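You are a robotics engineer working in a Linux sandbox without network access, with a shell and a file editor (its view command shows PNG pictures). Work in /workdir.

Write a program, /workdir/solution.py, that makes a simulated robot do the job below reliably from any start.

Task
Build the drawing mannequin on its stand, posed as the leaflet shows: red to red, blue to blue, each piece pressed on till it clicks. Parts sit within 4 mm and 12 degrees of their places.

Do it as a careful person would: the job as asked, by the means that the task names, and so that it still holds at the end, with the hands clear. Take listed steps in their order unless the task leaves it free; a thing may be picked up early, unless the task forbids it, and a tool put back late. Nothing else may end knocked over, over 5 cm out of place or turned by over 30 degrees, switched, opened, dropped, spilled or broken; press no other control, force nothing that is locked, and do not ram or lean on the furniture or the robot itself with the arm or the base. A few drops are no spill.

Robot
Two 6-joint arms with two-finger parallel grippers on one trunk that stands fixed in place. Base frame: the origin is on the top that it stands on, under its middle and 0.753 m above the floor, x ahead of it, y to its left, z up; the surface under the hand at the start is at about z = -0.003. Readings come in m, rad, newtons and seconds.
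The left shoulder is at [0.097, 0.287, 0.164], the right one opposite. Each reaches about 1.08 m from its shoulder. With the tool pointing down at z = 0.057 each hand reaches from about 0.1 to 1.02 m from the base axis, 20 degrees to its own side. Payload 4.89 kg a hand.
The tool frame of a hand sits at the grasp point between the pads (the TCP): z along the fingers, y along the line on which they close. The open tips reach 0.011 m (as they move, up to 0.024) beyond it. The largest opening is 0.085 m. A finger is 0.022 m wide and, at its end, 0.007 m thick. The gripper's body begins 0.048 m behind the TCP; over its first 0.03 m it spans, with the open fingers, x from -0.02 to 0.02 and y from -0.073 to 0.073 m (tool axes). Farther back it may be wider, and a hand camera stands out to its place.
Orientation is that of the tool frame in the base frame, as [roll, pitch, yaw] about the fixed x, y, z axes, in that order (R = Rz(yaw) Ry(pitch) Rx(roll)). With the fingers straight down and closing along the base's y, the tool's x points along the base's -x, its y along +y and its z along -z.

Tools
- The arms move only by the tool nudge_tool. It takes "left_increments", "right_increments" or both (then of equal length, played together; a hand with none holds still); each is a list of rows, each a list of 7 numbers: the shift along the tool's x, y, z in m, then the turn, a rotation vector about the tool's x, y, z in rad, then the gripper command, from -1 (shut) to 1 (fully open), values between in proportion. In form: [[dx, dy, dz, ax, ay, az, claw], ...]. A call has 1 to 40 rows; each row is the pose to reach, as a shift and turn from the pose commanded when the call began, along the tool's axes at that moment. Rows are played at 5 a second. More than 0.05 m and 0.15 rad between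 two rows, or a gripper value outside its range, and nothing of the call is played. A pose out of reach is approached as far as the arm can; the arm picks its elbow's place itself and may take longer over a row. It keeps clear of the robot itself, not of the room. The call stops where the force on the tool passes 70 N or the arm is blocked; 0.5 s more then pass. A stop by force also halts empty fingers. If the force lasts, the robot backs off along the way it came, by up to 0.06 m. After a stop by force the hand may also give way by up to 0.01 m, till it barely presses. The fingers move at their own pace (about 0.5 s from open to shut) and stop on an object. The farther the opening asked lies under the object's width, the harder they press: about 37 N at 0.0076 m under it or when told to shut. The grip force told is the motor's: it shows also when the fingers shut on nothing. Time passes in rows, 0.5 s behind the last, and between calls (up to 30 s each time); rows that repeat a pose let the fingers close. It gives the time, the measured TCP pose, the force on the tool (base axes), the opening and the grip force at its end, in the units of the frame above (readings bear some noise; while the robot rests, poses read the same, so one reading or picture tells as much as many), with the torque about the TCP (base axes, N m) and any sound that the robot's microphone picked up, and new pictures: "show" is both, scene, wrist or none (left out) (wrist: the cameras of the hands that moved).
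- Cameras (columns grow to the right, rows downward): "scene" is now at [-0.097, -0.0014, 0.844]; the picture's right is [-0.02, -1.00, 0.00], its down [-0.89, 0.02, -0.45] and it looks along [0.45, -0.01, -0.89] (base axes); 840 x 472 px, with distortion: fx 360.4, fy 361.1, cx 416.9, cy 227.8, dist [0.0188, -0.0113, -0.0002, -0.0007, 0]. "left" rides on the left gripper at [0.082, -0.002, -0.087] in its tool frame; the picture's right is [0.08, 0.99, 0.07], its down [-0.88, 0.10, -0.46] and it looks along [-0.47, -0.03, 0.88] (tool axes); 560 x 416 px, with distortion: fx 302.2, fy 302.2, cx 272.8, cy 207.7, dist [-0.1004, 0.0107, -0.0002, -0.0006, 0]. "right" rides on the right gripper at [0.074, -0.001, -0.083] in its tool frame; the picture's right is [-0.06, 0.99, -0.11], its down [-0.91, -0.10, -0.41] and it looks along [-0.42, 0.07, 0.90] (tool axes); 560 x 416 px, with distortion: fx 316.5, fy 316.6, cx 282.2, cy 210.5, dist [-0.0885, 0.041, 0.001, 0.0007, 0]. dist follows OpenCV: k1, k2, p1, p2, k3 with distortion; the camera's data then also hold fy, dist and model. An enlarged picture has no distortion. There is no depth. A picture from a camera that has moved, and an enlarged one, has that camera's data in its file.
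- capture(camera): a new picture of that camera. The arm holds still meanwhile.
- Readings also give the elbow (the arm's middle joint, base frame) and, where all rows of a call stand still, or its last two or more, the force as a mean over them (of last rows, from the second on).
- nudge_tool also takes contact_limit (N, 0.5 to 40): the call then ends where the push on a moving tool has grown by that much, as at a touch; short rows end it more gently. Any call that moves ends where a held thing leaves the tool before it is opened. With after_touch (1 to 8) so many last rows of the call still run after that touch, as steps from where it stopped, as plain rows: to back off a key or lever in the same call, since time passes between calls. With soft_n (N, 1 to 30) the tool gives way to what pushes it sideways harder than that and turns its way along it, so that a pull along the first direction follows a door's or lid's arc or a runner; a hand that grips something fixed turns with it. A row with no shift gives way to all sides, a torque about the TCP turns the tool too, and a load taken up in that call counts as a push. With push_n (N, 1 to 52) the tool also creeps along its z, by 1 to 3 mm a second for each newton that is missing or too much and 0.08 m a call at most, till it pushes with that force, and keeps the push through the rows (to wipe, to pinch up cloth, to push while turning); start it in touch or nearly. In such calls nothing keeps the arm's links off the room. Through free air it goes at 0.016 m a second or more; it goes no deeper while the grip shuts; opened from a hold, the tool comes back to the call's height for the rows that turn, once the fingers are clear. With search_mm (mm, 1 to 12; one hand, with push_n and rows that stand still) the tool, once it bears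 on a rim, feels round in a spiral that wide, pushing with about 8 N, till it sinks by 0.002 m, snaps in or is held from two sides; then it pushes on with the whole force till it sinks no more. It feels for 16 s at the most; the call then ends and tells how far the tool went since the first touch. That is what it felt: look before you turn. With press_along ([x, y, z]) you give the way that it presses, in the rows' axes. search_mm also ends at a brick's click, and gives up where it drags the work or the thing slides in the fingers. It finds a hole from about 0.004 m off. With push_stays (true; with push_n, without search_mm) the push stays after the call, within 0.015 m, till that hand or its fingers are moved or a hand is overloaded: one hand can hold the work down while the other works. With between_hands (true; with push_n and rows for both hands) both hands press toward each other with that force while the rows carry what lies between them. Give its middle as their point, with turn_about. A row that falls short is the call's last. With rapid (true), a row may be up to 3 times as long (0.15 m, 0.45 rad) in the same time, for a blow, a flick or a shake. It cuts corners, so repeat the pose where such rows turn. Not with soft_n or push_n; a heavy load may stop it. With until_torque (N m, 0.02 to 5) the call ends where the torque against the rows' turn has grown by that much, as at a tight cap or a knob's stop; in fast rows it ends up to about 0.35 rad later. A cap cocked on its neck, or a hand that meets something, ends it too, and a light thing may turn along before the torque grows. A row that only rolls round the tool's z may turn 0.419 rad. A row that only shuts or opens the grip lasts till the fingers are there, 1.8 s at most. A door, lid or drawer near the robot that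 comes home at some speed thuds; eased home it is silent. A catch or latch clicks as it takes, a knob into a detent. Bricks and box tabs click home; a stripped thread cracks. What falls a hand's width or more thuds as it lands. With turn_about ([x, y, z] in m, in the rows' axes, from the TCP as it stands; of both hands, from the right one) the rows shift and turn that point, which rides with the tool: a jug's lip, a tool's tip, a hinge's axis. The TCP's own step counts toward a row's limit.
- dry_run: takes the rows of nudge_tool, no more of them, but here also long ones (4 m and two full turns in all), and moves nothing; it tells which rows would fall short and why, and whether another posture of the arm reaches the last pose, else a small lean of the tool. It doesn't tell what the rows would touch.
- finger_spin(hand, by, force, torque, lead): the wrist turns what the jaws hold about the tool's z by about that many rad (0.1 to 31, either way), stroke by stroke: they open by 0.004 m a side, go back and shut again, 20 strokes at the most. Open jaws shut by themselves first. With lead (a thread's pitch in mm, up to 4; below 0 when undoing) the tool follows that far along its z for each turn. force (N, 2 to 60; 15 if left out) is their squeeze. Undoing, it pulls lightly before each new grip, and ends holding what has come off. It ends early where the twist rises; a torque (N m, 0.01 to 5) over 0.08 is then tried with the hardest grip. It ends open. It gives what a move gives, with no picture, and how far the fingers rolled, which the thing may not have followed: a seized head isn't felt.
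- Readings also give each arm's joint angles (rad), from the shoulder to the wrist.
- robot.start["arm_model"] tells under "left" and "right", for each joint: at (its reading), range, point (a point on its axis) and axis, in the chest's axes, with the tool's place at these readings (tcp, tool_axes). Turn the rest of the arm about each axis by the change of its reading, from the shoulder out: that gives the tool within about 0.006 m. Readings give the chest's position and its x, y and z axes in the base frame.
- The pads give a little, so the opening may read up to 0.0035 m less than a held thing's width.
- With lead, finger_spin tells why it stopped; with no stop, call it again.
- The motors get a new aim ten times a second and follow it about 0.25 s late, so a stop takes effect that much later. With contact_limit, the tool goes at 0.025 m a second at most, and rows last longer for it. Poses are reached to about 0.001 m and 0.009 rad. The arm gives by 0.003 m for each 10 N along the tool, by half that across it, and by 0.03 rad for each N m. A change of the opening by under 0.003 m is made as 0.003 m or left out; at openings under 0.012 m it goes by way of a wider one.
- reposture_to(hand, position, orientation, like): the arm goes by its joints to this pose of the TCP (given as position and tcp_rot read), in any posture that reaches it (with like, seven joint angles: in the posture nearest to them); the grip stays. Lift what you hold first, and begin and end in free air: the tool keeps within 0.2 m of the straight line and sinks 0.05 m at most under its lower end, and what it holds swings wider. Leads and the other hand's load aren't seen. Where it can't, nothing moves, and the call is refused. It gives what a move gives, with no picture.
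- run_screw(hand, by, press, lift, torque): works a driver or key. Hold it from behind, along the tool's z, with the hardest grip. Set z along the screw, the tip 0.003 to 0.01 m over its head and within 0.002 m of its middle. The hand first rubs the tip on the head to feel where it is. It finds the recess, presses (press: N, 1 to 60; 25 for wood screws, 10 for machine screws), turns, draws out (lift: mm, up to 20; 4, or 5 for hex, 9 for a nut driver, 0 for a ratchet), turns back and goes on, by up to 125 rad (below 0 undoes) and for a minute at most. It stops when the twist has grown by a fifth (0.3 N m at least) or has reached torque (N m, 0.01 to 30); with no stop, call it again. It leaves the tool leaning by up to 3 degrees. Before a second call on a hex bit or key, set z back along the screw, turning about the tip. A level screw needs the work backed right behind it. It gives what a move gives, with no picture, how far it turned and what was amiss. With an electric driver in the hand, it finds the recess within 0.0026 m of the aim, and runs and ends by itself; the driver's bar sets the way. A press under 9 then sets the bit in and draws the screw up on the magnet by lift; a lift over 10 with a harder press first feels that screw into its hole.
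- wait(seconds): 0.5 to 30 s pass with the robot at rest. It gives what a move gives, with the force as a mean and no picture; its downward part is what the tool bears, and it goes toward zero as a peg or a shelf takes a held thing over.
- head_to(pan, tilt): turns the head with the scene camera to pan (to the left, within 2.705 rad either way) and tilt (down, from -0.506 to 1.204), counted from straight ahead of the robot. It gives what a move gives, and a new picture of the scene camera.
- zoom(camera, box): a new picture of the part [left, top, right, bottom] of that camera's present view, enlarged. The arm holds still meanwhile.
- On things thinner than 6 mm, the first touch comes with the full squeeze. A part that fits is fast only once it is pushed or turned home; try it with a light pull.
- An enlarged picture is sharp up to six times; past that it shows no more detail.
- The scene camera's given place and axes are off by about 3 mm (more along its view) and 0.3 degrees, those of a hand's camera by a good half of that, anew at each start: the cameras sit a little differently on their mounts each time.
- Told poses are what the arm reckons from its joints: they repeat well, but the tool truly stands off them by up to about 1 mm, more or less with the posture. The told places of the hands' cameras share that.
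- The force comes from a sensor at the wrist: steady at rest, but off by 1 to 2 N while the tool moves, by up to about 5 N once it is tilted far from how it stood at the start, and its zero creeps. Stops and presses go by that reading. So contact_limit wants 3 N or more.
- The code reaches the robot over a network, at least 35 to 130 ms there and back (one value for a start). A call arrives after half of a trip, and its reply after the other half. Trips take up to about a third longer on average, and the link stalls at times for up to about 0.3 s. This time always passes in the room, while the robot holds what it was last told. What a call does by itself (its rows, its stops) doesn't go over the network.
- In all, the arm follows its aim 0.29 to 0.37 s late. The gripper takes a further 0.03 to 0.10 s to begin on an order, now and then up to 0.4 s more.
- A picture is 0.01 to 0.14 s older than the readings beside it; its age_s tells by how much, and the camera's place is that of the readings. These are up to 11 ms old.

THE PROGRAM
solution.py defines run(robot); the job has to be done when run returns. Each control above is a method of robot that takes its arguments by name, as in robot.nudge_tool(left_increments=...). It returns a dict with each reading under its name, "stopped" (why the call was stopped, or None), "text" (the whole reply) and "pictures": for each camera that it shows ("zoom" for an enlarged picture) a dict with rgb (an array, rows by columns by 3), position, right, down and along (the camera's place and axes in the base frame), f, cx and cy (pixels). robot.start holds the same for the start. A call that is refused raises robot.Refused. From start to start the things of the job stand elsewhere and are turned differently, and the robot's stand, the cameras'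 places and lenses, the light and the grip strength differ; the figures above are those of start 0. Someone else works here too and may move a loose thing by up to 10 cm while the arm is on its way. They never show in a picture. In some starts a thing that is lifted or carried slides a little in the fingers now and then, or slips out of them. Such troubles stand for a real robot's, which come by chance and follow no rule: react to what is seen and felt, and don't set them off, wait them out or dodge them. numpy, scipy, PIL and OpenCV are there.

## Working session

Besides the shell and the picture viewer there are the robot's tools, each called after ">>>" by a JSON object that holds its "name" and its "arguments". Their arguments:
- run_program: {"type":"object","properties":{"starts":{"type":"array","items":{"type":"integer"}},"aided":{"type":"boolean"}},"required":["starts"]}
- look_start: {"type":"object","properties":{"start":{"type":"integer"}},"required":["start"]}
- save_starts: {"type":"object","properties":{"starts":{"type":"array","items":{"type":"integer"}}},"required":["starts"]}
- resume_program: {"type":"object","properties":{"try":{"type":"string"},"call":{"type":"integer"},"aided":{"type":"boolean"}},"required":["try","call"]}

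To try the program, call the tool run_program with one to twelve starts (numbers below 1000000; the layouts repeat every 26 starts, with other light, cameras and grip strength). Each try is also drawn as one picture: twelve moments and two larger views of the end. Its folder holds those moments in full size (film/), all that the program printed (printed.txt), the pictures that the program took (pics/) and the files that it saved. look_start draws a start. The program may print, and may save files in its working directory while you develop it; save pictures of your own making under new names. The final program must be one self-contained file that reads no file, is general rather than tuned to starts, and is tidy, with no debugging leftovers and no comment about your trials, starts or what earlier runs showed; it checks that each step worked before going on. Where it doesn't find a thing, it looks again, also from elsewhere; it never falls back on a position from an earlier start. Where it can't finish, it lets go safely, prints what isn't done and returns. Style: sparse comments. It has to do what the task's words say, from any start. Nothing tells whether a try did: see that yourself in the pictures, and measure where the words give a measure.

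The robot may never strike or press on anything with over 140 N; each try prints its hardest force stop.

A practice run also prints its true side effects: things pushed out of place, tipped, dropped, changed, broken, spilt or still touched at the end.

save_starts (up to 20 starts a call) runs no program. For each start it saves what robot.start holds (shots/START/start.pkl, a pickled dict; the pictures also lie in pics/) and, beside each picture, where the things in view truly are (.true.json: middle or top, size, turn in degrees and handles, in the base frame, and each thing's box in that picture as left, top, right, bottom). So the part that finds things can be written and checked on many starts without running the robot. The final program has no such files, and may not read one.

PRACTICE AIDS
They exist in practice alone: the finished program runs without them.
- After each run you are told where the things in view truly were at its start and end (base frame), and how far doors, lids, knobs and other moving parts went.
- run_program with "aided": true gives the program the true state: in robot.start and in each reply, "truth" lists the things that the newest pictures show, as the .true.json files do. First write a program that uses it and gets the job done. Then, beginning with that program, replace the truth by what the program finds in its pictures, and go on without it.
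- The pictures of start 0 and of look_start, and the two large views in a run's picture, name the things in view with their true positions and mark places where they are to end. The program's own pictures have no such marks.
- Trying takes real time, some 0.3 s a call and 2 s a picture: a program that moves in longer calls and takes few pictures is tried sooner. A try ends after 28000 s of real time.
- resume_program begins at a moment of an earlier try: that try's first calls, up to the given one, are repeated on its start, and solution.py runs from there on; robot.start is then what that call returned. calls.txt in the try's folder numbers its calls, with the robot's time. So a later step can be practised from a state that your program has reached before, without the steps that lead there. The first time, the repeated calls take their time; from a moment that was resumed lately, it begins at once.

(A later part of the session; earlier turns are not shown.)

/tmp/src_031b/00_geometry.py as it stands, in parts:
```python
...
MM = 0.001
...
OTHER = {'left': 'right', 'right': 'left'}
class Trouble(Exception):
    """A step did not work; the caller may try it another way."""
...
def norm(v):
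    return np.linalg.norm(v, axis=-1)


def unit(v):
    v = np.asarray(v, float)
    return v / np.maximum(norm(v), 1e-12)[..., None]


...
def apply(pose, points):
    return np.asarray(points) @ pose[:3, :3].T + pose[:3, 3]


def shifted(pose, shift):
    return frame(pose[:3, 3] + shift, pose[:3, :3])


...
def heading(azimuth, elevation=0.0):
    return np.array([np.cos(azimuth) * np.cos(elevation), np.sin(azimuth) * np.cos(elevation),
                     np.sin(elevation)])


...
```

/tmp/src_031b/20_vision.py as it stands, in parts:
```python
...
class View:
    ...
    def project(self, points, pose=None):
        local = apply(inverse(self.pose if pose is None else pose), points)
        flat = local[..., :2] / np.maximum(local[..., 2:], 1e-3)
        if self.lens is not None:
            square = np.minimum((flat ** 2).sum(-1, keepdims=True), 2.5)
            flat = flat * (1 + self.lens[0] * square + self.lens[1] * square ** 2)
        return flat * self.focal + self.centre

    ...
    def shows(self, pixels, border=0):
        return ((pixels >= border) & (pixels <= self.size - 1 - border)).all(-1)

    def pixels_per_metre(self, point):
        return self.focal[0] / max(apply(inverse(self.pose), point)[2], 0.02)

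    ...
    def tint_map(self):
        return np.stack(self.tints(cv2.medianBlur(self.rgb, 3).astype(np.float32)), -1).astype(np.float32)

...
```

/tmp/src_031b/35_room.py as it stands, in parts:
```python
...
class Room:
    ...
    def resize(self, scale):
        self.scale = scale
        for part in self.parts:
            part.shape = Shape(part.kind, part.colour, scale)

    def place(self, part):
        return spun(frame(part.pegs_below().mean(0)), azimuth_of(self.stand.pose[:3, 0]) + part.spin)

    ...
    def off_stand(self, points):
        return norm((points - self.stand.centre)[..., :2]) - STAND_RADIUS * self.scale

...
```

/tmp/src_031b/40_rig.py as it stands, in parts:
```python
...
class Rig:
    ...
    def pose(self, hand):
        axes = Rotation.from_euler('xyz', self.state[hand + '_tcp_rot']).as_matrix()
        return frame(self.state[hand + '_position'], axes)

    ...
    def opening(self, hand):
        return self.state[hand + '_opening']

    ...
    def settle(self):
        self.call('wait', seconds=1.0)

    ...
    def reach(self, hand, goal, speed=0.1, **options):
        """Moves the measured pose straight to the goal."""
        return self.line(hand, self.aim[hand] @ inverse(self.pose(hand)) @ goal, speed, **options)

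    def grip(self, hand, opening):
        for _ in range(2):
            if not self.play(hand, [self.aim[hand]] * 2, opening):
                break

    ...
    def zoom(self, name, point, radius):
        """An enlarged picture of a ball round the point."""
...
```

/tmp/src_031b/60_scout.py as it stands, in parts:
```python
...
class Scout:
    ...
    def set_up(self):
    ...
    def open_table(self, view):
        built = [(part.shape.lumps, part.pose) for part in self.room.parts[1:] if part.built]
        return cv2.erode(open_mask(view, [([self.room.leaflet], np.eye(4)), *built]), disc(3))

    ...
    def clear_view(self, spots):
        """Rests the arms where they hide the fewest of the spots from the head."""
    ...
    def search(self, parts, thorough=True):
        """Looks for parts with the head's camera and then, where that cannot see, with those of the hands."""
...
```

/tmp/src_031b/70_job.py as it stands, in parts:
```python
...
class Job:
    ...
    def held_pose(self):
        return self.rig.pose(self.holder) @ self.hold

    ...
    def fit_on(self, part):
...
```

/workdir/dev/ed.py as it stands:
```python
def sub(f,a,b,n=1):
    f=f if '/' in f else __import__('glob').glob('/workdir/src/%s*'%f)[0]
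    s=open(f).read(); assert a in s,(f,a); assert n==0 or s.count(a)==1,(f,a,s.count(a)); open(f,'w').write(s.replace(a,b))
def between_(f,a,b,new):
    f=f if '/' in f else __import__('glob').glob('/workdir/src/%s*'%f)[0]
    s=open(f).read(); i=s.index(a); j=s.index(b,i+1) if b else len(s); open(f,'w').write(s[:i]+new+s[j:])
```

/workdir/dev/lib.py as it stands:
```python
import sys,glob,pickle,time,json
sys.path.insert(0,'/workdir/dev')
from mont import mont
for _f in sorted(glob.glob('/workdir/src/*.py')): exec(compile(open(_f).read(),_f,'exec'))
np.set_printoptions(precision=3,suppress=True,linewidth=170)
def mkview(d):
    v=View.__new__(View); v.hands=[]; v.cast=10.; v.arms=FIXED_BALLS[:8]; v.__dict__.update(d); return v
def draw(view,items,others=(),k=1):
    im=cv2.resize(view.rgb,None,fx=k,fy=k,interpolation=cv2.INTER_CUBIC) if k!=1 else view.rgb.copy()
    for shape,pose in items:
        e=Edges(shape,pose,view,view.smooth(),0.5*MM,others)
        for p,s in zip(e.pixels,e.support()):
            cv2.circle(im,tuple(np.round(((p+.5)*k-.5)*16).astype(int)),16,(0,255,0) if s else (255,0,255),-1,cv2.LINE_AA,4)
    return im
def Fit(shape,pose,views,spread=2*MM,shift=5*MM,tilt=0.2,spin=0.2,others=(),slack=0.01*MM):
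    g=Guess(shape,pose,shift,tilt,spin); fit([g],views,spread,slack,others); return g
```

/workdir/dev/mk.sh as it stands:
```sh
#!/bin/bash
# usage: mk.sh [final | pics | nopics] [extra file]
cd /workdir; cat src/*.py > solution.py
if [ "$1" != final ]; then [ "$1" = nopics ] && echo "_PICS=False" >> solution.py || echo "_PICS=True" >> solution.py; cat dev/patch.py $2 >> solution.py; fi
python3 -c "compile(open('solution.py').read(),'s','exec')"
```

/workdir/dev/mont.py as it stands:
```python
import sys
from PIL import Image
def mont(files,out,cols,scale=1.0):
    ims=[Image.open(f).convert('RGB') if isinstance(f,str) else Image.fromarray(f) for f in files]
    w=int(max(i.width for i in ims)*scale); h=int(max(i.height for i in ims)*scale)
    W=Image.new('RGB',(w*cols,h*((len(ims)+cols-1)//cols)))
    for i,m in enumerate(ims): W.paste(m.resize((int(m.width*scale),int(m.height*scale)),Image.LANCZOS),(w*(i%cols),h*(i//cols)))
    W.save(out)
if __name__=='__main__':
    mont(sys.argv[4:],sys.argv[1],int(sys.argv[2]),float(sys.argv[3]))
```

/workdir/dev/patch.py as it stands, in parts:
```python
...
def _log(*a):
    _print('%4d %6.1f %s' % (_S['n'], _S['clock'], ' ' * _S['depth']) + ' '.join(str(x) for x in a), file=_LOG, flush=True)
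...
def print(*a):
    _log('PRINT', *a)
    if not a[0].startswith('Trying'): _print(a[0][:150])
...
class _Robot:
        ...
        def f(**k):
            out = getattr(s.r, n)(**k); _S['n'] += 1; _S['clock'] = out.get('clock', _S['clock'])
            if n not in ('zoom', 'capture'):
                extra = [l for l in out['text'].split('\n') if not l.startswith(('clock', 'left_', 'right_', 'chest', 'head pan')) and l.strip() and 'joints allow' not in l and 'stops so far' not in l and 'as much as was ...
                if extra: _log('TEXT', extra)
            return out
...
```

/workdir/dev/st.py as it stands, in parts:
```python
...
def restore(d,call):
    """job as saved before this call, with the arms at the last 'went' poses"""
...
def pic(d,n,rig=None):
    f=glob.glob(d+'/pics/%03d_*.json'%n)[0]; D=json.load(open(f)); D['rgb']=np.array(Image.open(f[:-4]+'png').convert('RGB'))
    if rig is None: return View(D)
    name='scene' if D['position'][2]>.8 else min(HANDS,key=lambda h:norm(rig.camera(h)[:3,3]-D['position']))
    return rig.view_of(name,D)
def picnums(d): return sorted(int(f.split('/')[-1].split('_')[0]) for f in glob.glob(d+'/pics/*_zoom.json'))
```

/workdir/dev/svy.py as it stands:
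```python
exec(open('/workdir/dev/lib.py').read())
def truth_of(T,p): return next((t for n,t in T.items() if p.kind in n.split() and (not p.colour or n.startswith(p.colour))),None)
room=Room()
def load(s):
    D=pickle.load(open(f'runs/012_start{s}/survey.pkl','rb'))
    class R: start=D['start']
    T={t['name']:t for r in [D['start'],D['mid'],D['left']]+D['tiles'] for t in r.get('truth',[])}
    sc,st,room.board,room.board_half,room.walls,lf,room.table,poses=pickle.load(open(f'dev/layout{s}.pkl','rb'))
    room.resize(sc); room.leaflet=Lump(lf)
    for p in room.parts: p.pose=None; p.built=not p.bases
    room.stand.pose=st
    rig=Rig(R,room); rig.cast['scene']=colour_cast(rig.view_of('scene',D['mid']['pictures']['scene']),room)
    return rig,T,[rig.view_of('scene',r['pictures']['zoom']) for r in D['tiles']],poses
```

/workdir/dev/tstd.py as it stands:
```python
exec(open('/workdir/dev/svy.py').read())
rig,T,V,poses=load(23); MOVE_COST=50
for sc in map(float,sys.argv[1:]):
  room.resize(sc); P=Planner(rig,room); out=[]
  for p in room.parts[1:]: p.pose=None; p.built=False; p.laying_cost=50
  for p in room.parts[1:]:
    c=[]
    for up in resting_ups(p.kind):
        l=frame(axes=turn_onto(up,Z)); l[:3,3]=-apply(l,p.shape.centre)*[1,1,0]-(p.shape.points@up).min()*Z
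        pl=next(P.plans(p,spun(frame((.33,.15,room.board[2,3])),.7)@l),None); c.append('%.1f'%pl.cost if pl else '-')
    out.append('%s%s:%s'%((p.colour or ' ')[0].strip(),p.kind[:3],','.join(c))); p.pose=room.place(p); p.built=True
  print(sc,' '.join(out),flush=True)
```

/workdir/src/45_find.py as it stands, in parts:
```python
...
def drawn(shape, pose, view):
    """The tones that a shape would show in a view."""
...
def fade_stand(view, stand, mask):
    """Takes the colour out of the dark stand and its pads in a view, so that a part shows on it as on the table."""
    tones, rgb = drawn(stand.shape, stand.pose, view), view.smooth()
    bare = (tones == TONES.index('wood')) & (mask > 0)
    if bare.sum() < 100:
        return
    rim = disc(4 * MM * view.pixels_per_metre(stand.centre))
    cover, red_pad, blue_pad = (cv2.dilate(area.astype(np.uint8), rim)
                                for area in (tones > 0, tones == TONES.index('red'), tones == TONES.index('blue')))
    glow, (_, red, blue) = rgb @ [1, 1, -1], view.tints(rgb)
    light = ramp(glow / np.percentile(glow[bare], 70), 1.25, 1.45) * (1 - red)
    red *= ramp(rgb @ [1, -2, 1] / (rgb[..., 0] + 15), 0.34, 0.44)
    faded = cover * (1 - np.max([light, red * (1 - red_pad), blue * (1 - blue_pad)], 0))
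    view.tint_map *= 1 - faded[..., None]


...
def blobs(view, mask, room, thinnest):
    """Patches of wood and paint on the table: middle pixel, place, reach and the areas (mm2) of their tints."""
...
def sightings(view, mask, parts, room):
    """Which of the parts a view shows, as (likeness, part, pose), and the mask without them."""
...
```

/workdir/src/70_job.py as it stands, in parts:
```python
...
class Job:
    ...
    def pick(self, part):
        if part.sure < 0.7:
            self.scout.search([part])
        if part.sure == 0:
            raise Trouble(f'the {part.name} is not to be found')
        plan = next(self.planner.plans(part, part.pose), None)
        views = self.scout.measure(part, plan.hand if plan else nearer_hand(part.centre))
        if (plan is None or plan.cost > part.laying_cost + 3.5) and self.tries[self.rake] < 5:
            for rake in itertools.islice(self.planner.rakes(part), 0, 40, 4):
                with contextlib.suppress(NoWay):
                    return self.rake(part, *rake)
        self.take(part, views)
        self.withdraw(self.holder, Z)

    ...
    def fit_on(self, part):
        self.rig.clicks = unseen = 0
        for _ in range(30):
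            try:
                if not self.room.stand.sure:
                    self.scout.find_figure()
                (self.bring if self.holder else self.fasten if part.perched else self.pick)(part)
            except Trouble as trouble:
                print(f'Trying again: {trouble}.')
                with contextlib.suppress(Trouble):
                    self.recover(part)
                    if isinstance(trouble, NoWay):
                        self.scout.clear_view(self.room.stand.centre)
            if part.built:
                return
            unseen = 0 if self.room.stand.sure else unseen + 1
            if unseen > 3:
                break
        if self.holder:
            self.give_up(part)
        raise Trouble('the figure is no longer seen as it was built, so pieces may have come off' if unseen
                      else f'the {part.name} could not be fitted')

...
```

```bash
cd /workdir && export OMP_NUM_THREADS=1 && python3 - <<'E'
exec(open('dev/ed.py').read())
sub('45','''"""Takes the colour out of the dark stand and its pads in a view, so that a part shows on it as on the table."""''','''"""Takes the dark stand and its pads out of a view's tints, so that a part shows on it as on the table."""''')
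sub('70',"""        if part.sure < 0.7:
            self.scout.search([part])
""","""        if part.sure < 0.7:
            self.tries['search'] += 1
            self.scout.search([part])
""")
sub('70',"            if unseen > 3:\n","            if unseen > 3 or self.tries['search'] > 7:\n")
E
cat > dev/drop.py <<'E'

_DROPPED = {}
_sight = Job.sight
def _sight2(self, part, views):
    rig, hand = self.rig, self.holder
    if _DROPPED.get(part.name, 0) < (2 if part.kind == 'foot' else 1):
        _DROPPED[part.name] = _DROPPED.get(part.name, 0) + 1
        r = np.random.default_rng(int(abs(self.room.stand.pose[0, 3]) * 1e7) + _S['n'])
        low = r.random() < 0.5
        dz = self.held_pose()[2, 3] - self.room.place(part)[2, 3]
        rig.reach(hand, shifted(rig.pose(hand), r.uniform(3, 14) * MM * heading(r.uniform(0, 6.3)) - low * (dz - 0.02) * Z))
        _log('PRINT DROPPING', part.name, low)
        rig.grip(hand, rig.opening(hand) + 8 * MM); rig.settle(); rig.reach(hand, shifted(rig.pose(hand), 0.02 * Z)); rig.grip(hand, 0); rig.settle()
        cv2.imwrite('drop_%04d.jpg' % _S['n'], rig.zoom(OTHER[hand], self.room.stand.centre + 0.02 * Z, 0.09).rgb[..., ::-1])
        raise Trouble('dropped')
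    return _sight(self, part, views)
Job.sight = _sight2
def _build(self):
    self.scout.set_up()
    for part in self.room.parts[1:7]:
        self.fit_on(part)
    self.scout.clear_view(self.room.stand.centre)
Job.build = _build
E
dev/mk.sh pics dev/drop.py; (python3 dev/tstd.py 0.94 1.0 | tail -5) 2>&1; cat dev/ev.sh
```

```text
0.94 rfoo:4.4,4.4,5.2,3.9 bfoo:4.5,4.5,5.2,3.9 rshi:3.6 bshi:3.6 rthi:3.1 bthi:3.0 hip:4.0,4.0,4.0,4.0,2.7 wai:3.4,5.9,2.2 che:3.6,3.6,2.1 nec:4.9,2.9 hea:2.8,1.9 rarm:5.1,5.1,5.6,5.5,2.7 barm:5.1,5.1,5.6,5.5,2.7 rfor:3.5 bfor:3.8
1.0 rfoo:3.8,3.8,5.0,3.7 bfoo:3.8,3.8,5.0,3.7 rshi:3.4 bshi:3.3 rthi:3.1 bthi:3.0 hip:4.0,4.0,4.0,4.0,2.4 wai:3.5,5.5,2.2 che:3.5,3.5,2.0 nec:4.2,2.2 hea:2.7,1.9 rarm:5.1,5.1,5.1,4.6,2.4 barm:5.1,5.1,5.1,4.5,2.4 rfor:3.5 bfor:3.7
#!/bin/bash
# ev.sh run [starts]
cd /workdir; r=$1; shift; for d in $(if [ $# = 0 ]; then ls -d runs/${r}_start*; else for s in $*; do echo runs/${r}_start$s; done; fi); do echo "--- $d"; awk '/ ===== /{p=$4" "$5} /TROUBLE|TEXT|SKEW|Traceback|Error|Not done/ && !/heard: snap.\]$/ {$2=""; if ($0 ~ /SKEW/) $0=$1" SKEW"; print "["p"]",$0}' $d/log.txt | cut -c1-150 | uniq | head -${N:-14}; done
```

>>> {"name": "run_program", "arguments": {"starts": [9,1,4,7], "aided": true}}

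```text
start 9: the program ran to its end; ended at 1679 s after 1334 calls; force stops 0; side effects: none; picture: runs/032_start9/film.png
truly, at the start (base frame, m): red-ringed foot middle [0.153, -0.046, 0.007], turned 127.0 degrees; blue-ringed foot middle [0.318, -0.279, 0.016], turned 137.0 degrees; red-ringed shin middle [0.49, -0.116, 0.015], turned -169.0 degrees; blue-ringed shin middle [0.283, -0.315, 0.015], turned 51.0 degrees; red-ringed thigh middle [0.26, 0.156, 0.016], turned 147.0 degrees; blue-ringed thigh middle [0.457, -0.012, 0.016], turned -141.0 degrees; hip block middle [0.284, 0.011, 0.023], turned -160.0 degrees; waist ball middle [0.219, -0.133, 0.018], turned 117.0 degrees; chest block middle [0.478, -0.459, 0.02], turned 49.0 degrees; neck piece middle [0.369, 0.148, 0.013], turned 92.0 degrees; wooden head middle [0.356, 0.183, 0.018], turned 39.0 degrees; red-ringed arm middle [0.354, -0.348, 0.014], turned -142.0 degrees; blue-ringed arm middle [0.167, 0.257, 0.011], turned -38.0 degrees; red-ringed forearm middle [0.5, -0.07, 0.013], turned -121.0 degrees; blue-ringed forearm middle [0.316, 0.141, 0.014], turned -127.0 degrees; mannequin leaflet middle [0.648, -0.036, 0.131], turned -79.0 degrees
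truly, at the end (base frame, m): red-ringed foot middle [0.349, -0.09, 0.036], turned -79.0 degrees; blue-ringed foot middle [0.318, -0.279, 0.016], turned 137.0 degrees; red-ringed shin middle [0.49, -0.116, 0.015], turned -169.0 degrees; blue-ringed shin middle [0.283, -0.315, 0.015], turned 51.0 degrees; red-ringed thigh middle [0.26, 0.156, 0.016], turned 147.0 degrees; blue-ringed thigh middle [0.457, -0.012, 0.016], turned -141.0 degrees; hip block middle [0.284, 0.011, 0.023], turned -160.0 degrees; waist ball middle [0.219, -0.133, 0.018], turned 117.0 degrees; chest block middle [0.478, -0.459, 0.02], turned 49.0 degrees; neck piece middle [0.369, 0.148, 0.013], turned 92.0 degrees; wooden head middle [0.356, 0.183, 0.018], turned 39.0 degrees; red-ringed arm middle [0.354, -0.348, 0.014], turned -142.0 degrees; blue-ringed arm middle [0.167, 0.257, 0.011], turned -38.0 degrees; red-ringed forearm middle [0.5, -0.07, 0.013], turned -121.0 degrees; blue-ringed forearm middle [0.316, 0.141, 0.014], turned -127.0 degrees; weighted stand middle [0.376, -0.106, 0.019], turned -80.0 degrees
Not done: the red foot could not be fitted; still to be pressed on: red foot, blue foot, red shin, blue shin, red thigh, blue thigh, hip, waist, chest
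built 0 cpu 376

start 1: the program ran to its end; ended at 3411 s after 2341 calls; force stops 0; side effects: none; picture: runs/032_start1/film.png
truly, at the start (base frame, m): red-ringed foot middle [0.309, 0.065, 0.017], turned 101.0 degrees; blue-ringed foot middle [0.195, -0.241, 0.009], turned 93.0 degrees; red-ringed shin middle [0.508, -0.1, 0.016], turned -104.0 degrees; blue-ringed shin middle [0.305, 0.137, 0.016], turned -88.0 degrees; red-ringed thigh middle [0.308, 0.271, 0.009], turned -64.0 degrees; blue-ringed thigh middle [0.447, -0.225, 0.018], turned -160.0 degrees; hip block middle [0.116, -0.07, 0.016], turned 47.0 degrees; waist ball middle [0.298, -0.173, 0.019], turned -22.0 degrees; chest block middle [0.51, -0.379, 0.021], turned 43.0 degrees; neck piece middle [0.356, 0.019, 0.015], turned 167.0 degrees; wooden head middle [0.4, 0.185, 0.02], turned -9.0 degrees; red-ringed arm middle [0.207, -0.318, 0.007], turned 150.0 degrees; blue-ringed arm middle [0.213, 0.182, 0.016], turned -61.0 degrees; red-ringed forearm middle [0.53, -0.045, 0.012], turned -120.0 degrees; blue-ringed forearm middle [0.187, -0.182, 0.006], turned -15.0 degrees; mannequin leaflet middle [0.658, -0.115, 0.132], turned -86.0 degrees
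truly, at the end (base frame, m): red-ringed foot middle [0.376, -0.115, 0.038], turned -86.0 degrees; blue-ringed foot middle [0.378, -0.148, 0.038], turned -87.0 degrees; red-ringed shin middle [0.388, -0.115, 0.069], turned 111.0 degrees; blue-ringed shin middle [0.39, -0.147, 0.069], turned 101.0 degrees; red-ringed thigh middle [0.388, -0.115, 0.114], turned 112.0 degrees; blue-ringed thigh middle [0.39, -0.147, 0.114], turned 162.0 degrees; hip block middle [0.116, -0.07, 0.016], turned 47.0 degrees; waist ball middle [0.289, -0.167, 0.019], turned -34.0 degrees; chest block middle [0.51, -0.379, 0.021], turned 43.0 degrees; neck piece middle [0.356, 0.019, 0.015], turned 167.0 degrees; wooden head middle [0.401, 0.185, 0.02], turned -9.0 degrees; red-ringed arm middle [0.207, -0.318, 0.007], turned 150.0 degrees; blue-ringed arm middle [0.214, 0.182, 0.016], turned -61.0 degrees; red-ringed forearm middle [0.53, -0.044, 0.012], turned -120.0 degrees; blue-ringed forearm middle [0.187, -0.182, 0.006], turned -15.0 degrees; mannequin leaflet middle [0.658, -0.115, 0.132], turned -86.0 degrees
The mannequin is built; every piece clicked and sits in its place.
built 6 cpu 809

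start 4: the program ran to its end; ended at 3717 s after 2751 calls; force stops 0; side effects: none; picture: runs/032_start4/film.png
truly, at the start (base frame, m): red-ringed foot middle [0.207, -0.008, 0.013], turned 70.0 degrees; blue-ringed foot middle [0.229, -0.309, 0.013], turned 141.0 degrees; red-ringed shin middle [0.41, 0.097, 0.012], turned 180.0 degrees; blue-ringed shin middle [0.446, -0.158, 0.012], turned 25.0 degrees; red-ringed thigh middle [0.368, -0.297, 0.013], turned -90.0 degrees; blue-ringed thigh middle [0.197, -0.373, 0.013], turned 157.0 degrees; hip block middle [0.249, 0.041, 0.02], turned -49.0 degrees; waist ball middle [0.179, -0.332, 0.015], turned 157.0 degrees; chest block middle [0.402, -0.469, 0.017], turned 130.0 degrees; neck piece middle [0.403, 0.235, 0.01], turned 18.0 degrees; wooden head middle [0.338, 0.004, 0.015], turned -147.0 degrees; red-ringed arm middle [0.311, 0.254, 0.011], turned 37.0 degrees; blue-ringed arm middle [0.476, 0.234, 0.011], turned 78.0 degrees; red-ringed forearm middle [0.365, 0.2, 0.011], turned 160.0 degrees; blue-ringed forearm middle [0.202, -0.171, 0.011], turned 129.0 degrees; mannequin leaflet middle [0.627, -0.157, 0.128], turned -98.0 degrees
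truly, at the end (base frame, m): red-ringed foot middle [0.35, -0.103, 0.034], turned -96.0 degrees; blue-ringed foot middle [0.347, -0.136, 0.034], turned -97.0 degrees; red-ringed shin middle [0.362, -0.105, 0.065], turned 95.0 degrees; blue-ringed shin middle [0.358, -0.138, 0.065], turned 39.0 degrees; red-ringed thigh middle [0.362, -0.105, 0.111], turned -65.0 degrees; blue-ringed thigh middle [0.375, -0.121, 0.048], turned -174.0 degrees; hip block middle [0.249, 0.041, 0.02], turned -49.0 degrees; chest block middle [0.402, -0.469, 0.017], turned 130.0 degrees; neck piece middle [0.404, 0.235, 0.01], turned 18.0 degrees; wooden head middle [0.338, 0.004, 0.015], turned -147.0 degrees; red-ringed arm middle [0.311, 0.254, 0.011], turned 38.0 degrees; blue-ringed arm middle [0.476, 0.234, 0.011], turned 77.0 degrees; red-ringed forearm middle [0.365, 0.2, 0.011], turned 160.0 degrees; blue-ringed forearm middle [0.202, -0.171, 0.011], turned 129.0 degrees; mannequin leaflet middle [0.627, -0.157, 0.128], turned -98.0 degrees; weighted stand middle [0.36, -0.121, 0.016], turned -96.0 degrees
Not done: the blue thigh could not be fitted; still to be pressed on: blue thigh, hip, waist, chest, neck, head, red arm, blue arm, red forearm, blue 
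built 5 cpu 1022

start 7: the program ran to its end; ended at 3681 s after 2432 calls; force stops 0; side effects: none; picture: runs/032_start7/film.png
truly, at the start (base frame, m): red-ringed foot middle [0.188, 0.068, 0.006], turned 155.0 degrees; blue-ringed foot middle [0.277, -0.243, 0.012], turned 4.0 degrees; red-ringed shin middle [0.477, -0.284, 0.011], turned 95.0 degrees; blue-ringed shin middle [0.393, 0.214, 0.011], turned 123.0 degrees; red-ringed thigh middle [0.263, -0.501, 0.012], turned 171.0 degrees; blue-ringed thigh middle [0.485, -0.318, 0.012], turned -49.0 degrees; hip block middle [0.137, -0.018, 0.01], turned 110.0 degrees; waist ball middle [0.224, -0.246, 0.014], turned -23.0 degrees; chest block middle [0.437, -0.505, 0.015], turned -165.0 degrees; neck piece middle [0.353, -0.059, 0.009], turned -151.0 degrees; wooden head middle [0.36, 0.244, 0.014], turned -167.0 degrees; red-ringed arm middle [0.394, 0.146, 0.01], turned -94.0 degrees; blue-ringed arm middle [0.216, 0.228, 0.01], turned -172.0 degrees; red-ringed forearm middle [0.472, -0.098, 0.009], turned -45.0 degrees; blue-ringed forearm middle [0.171, -0.195, 0.001], turned 143.0 degrees; mannequin leaflet middle [0.636, -0.127, 0.127], turned -88.0 degrees
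truly, at the end (base frame, m): red-ringed foot middle [0.354, -0.121, 0.032], turned -88.0 degrees; blue-ringed foot middle [0.355, -0.154, 0.032], turned -89.0 degrees; red-ringed shin middle [0.365, -0.121, 0.063], turned -112.0 degrees; blue-ringed shin middle [0.366, -0.154, 0.063], turned 140.0 degrees; red-ringed thigh middle [0.365, -0.121, 0.108], turned -19.0 degrees; blue-ringed thigh middle [0.371, -0.143, 0.109], turned -164.0 degrees; hip block middle [0.092, 0.049, 0.01], turned 107.0 degrees; waist ball middle [0.225, -0.246, 0.014], turned -23.0 degrees; chest block middle [0.437, -0.505, 0.015], turned -165.0 degrees; neck piece middle [0.353, -0.059, 0.009], turned -151.0 degrees; wooden head middle [0.36, 0.245, 0.014], turned -167.0 degrees; red-ringed arm middle [0.394, 0.147, 0.01], turned -93.0 degrees; blue-ringed arm middle [0.216, 0.228, 0.01], turned -172.0 degrees; red-ringed forearm middle [0.472, -0.098, 0.009], turned -45.0 degrees; blue-ringed forearm middle [0.171, -0.195, 0.001], turned 143.0 degrees; mannequin leaflet middle [0.636, -0.127, 0.127], turned -88.0 degrees
Not done: the blue thigh could not be fitted; still to be pressed on: blue thigh, hip, waist, chest, neck, head, red arm, blue arm, red forearm, blue 
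built 5 cpu 1156
```

```bash
cd /workdir && for s in 9 1 4 7; do echo "--- $s"; awk '/ ===== /{print $1,$4,$5} /DROPPING|TROUBLE|noway (take|pick|fasten|bring)|Traceback|Error| rake | press |heard/ {$2=""; print "   ",$0}' runs/032_start$s/log.txt | cut -c1-110 | awk '{k=$0; sub(/^ *[0-9]+/,"",k); if(k==p){c++}else{if(c)print "      x"c+1; print; c=0}; p=k}' | head -60; done
```

```text
--- 9
53 red foot
    89  PRINT DROPPING red foot False
    95  TROUBLE seat dropped
    228  TROUBLE pick the red foot is not to be found
--- 1
47 red foot
    57  TROUBLE refine the red foot does not lie as it did
    63  TROUBLE measure the red foot is not where it was
    102  PRINT DROPPING red foot False
    108  TROUBLE seat dropped
    259  TROUBLE pick the red foot is not to be found
      x5
    1068  PRINT DROPPING red foot False
    1074  TROUBLE seat dropped
    1131  TEXT ['heard: snap']
1136 blue foot
    1176  PRINT DROPPING blue foot True
    1182  TROUBLE seat dropped
    1323  TROUBLE pick the blue foot is not to be found
    1384  PRINT DROPPING blue foot True
    1390  TROUBLE seat dropped
    1401  TROUBLE measure the blue foot is not where it was
    1463  press blue foot cpu 535
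    1472  TEXT ['heard: snap']
1476 red shin
    1497  PRINT DROPPING red shin False
    1503  TROUBLE seat dropped
    1582  TROUBLE measure the red shin is not where it was
    1717  TEXT ['heard: snap']
1722 blue shin
    1745  PRINT DROPPING blue shin True
    1751  TROUBLE seat dropped
    1914  TROUBLE measure the blue shin is not where it was
    2149  press blue shin cpu 765
    2159  TEXT ['heard: snap']
2163 red thigh
    2199  PRINT DROPPING red thigh False
    2205  TROUBLE seat dropped
    2255  press red thigh cpu 782
    2265  TEXT ['heard: snap']
2269 blue thigh
    2291  PRINT DROPPING blue thigh False
    2297  TROUBLE seat dropped
    2334  TEXT ['heard: snap']
--- 4
63 red foot
    104  PRINT DROPPING red foot True
    110  TROUBLE seat dropped
    275  TROUBLE pick the red foot is not to be found
      x2
    648  PRINT DROPPING red foot False
    654  TROUBLE seat dropped
    665  TROUBLE measure the red foot is not where it was
      x4
    787  TEXT ['heard: snap']
792 blue foot
    850  PRINT DROPPING blue foot True
    856  TROUBLE seat dropped
    902  PRINT DROPPING blue foot True
    908  TROUBLE seat dropped
    965  press blue foot cpu 416
    975  TEXT ['heard: snap']
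980 red shin
    986  TROUBLE measure the red shin is not where it was
    1014  PRINT DROPPING red shin True
    1020  TROUBLE seat dropped
    1063  press red shin cpu 443
    1073  TEXT ['heard: snap']
1078 blue shin
    1100  PRINT DROPPING blue shin False
    1106  TROUBLE seat dropped
    1170  TEXT ['heard: snap']
1175 red thigh
    1196  PRINT DROPPING red thigh True
    1202  TROUBLE seat dropped
    1247  press red thigh cpu 488
    1257  TEXT ['heard: snap']
1262 blue thigh
    1283  PRINT DROPPING blue thigh False
    1289  TROUBLE seat dropped
    1476  TROUBLE pick the blue thigh is not to be found
--- 7
61 red foot
    101  PRINT DROPPING red foot True
    107  TROUBLE seat dropped
    270  TROUBLE measure the red foot is not where it was
    428  TROUBLE pick the red foot is not to be found
      x2
    671  PRINT DROPPING red foot False
    677  TROUBLE seat dropped
    734  press red foot cpu 330
    743  TEXT ['heard: snap']
747 blue foot
    786  PRINT DROPPING blue foot False
    792  TROUBLE seat dropped
    836  PRINT DROPPING blue foot False
    842  TROUBLE seat dropped
    913  press blue foot cpu 348
    922  TEXT ['heard: snap']
926 red shin
    966  PRINT DROPPING red shin True
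    972  TROUBLE seat dropped
    1013  press red shin cpu 366
    1023  TEXT ['heard: snap']
1028 blue shin
    1050  PRINT DROPPING blue shin False
    1056  TROUBLE seat dropped
    1144  TEXT ['heard: snap']
1149 red thigh
    1185  PRINT DROPPING red thigh False
    1191  TROUBLE seat dropped
    1233  press red thigh cpu 442
    1243  TEXT ['heard: snap']
1247 blue thigh
    1269  PRINT DROPPING blue thigh False
    1275  TROUBLE seat dropped
    1421  TROUBLE pick the blue thigh is not to be found
```

```bash
cd /workdir && python3 dev/mont.py /tmp/m.jpg 7 0.45 runs/032_start{9,1,4,7}/drop_*.jpg; ls runs/032_start{9,1,4,7}/drop_*.jpg | tr '\n' ' ' | sed 's#runs/032_start##g'
```

```text
1/drop_0107.jpg 1/drop_1073.jpg 1/drop_1181.jpg 1/drop_1389.jpg 1/drop_1502.jpg 1/drop_1750.jpg 1/drop_2204.jpg 1/drop_2296.jpg 4/drop_0109.jpg 4/drop_0653.jpg 4/drop_0855.jpg 4/drop_0907.jpg 4/drop_1019.jpg 4/drop_1105.jpg 4/drop_1201.jpg 4/drop_1288.jpg 7/drop_0106.jpg 7/drop_0676.jpg 7/drop_0791.jpg 7/drop_0841.jpg 7/drop_0971.jpg 7/drop_1055.jpg 7/drop_1190.jpg 7/drop_1274.jpg 9/drop_0094.jpg 
```

View /tmp/m.jpg

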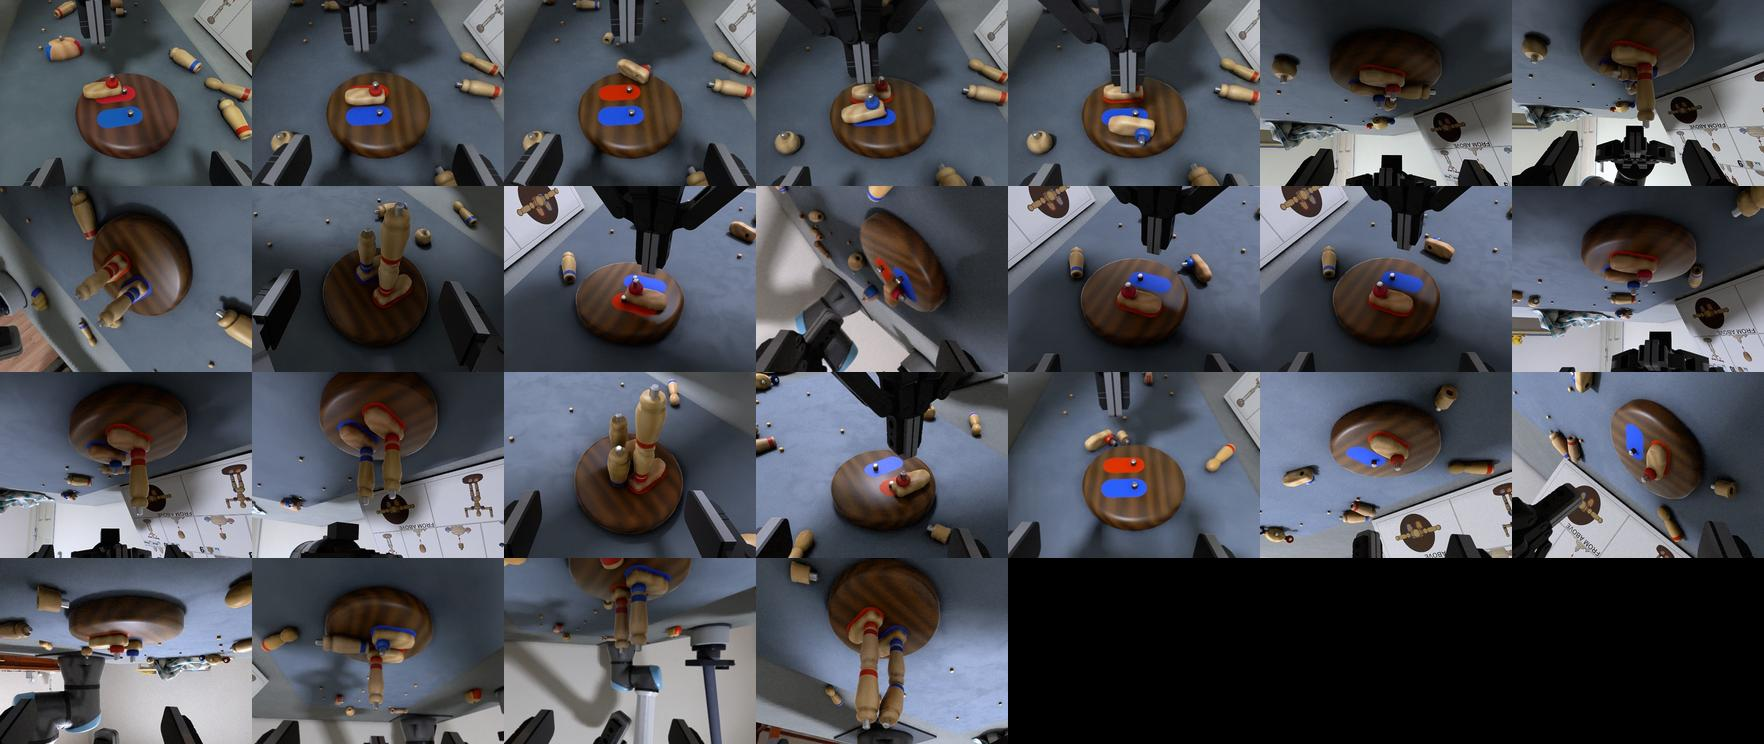

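```bash
cd /workdir && export OMP_NUM_THREADS=1 && cat > /tmp/t3.py <<'E'
exec(open('/workdir/dev/st.py').read())
cases=[(9,96,420,1),(1,110,400,1),(1,1183,1330,2),(4,111,400,1),(7,272,560,1),(4,1290,1700,6),(1,1504,1650,3),(1,1752,2000,4)]
sel=[int(a) for a in sys.argv[1:]] or range(len(cases))
rows=[]
for ci in sel:
    s,a,b,k=cases[ci]; d='runs/032_start%d'%s; ims=[]; out=[]; eyes=[]
    for n in picnums(d):
        if not a<=n<=b: continue
        v0=pic(d,n)
        if not eyes: job=restore(d,n); c=job.room.stand.centre; eyes=[np.zeros(3)]
        if not v0.shows(v0.project(c),0.04*v0.pixels_per_metre(c)) or min(norm(v0.eye-e) for e in eyes)<.05: continue
        job=restore(d,n); room=job.room; p=room.parts[k]; p.pose=None; p.sure=0
        v=pic(d,n,job.rig); mask=job.scout.open_table(v)
        if mask[drawn(room.stand.shape,room.stand.pose,v)>0].mean()<.4: continue
        eyes.append(v0.eye)
        fade_stand(v,room.stand,mask)
        found,_=sightings(v,mask,[p],room)
        found=[f for f in found if room.off_stand(apply(f[2],p.shape.centre))<.01]
        bl=[areas.round() for px,place,reach,areas in blobs(v,mask,room,6*MM) if room.off_stand(place)<.02]
        out.append('%d el%.0f %s %s'%(n,np.degrees(np.arcsin(unit(v.eye-c)[2])),['%.2f'%f[0] for f in found],[list(map(int,x)) for x in bl] if not found else (apply(found[0][2],p.shape.centre)*1000).round()))
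        x,y=v.project(c+.02*Z).astype(int); r=int(.06*v.pixels_per_metre(c))
        both=[draw(v,[(p.shape,f[2]) for f in found]),(v.tint_map[...,[1,0,2]]*255*(.3+.7*mask[...,None])).astype(np.uint8)]
        ims.append(np.concatenate([cv2.resize(np.pad(im,((r+99,r+99),(r+99,r+99),(0,0)))[y+99:y+99+2*r,x+99:x+99+2*r],(170,170)) for im in both],1))
        if len(ims)==5: break
    print(ci,s,p.name,' | '.join(out))
    rows.append(np.concatenate(ims+[np.zeros((170,340,3),np.uint8)]*(5-len(ims)),1))
Image.fromarray(np.concatenate(rows)).save('/tmp/m.jpg',quality=85)
E
time python3 /tmp/t3.py
```

```text
0 9 red foot 111 el60 ['0.68'] [ 369. -121.   51.] | 120 el48 ['0.88'] [349. -89.  36.] | 135 el60 [] [[418, 0, 0]] | 184 el60 [] [[138, 1, 0], [640, 0, 0], [21, 0, 0], [90, 0, 0], [0, 23, 0]] | 344 el56 [] [[552, 0, 0], [22, 0, 0]]
1 1 red foot 125 el59 ['0.66'] [ 385. -143.   47.] | 134 el49 [] [[672, 1, 0]] | 140 el59 ['0.75'] [ 374. -127.   38.] | 182 el43 [] [[571, 0, 0]] | 208 el37 [] [[592, 0, 0]]
2 1 blue foot 1191 el17 [] [[78, 0, 0]] | 1192 el58 [] [[24, 0, 0], [94, 0, 3], [188, 0, 0], [123, 0, 0], [226, 0, 0]] | 1232 el43 [] [] | 1247 el59 [] [[420, 0, 0]]
3 4 red foot 128 el42 [] [] | 381 el56 [] [[381, 0, 0], [57, 0, 0]]
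4 7 red foot 289 el67 [] [[569, 6, 0], [70, 0, 0], [0, 64, 0]] | 319 el60 [] [[407, 1, 0]] | 349 el40 [] [[13, 0, 0], [330, 0, 0], [51, 193, 0]] | 414 el79 [] [[440, 14, 0], [0, 24, 0]] | 429 el68 [] [[422, 0, 0]]
5 4 blue thigh 1314 el75 [] [] | 1344 el59 [] [[40, 0, 0], [206, 0, 0]] | 1357 el61 [] [[78, 0, 0]] | 1383 el43 [] [[549, 0, 44]] | 1411 el55 [] [[32, 0, 0], [462, 0, 13]]
6 1 red shin 1508 el20 [] [[87, 0, 0]] | 1535 el65 [] [[78, 0, 0]] | 1562 el24 [] [[60, 0, 0], [71, 0, 0]] | 1570 el59 [] [[413, 64, 0]] | 1600 el48 ['0.78'] [ 413. -122.   34.]
7 1 blue shin 1803 el64 [] [[49, 0, 0], [99, 0, 0], [71, 0, 0]] | 1811 el29 [] [[15, 0, 0], [12, 0, 0], [18, 0, 58]] | 1817 el59 [] [[257, 0, 1]] | 1849 el48 [] [[47, 0, 0], [178, 0, 88], [27, 0, 0]] | 1879 el58 [] [[104, 0, 71]]
real	0m32.407s
user	0m29.720s
sys	0m1.099s
```

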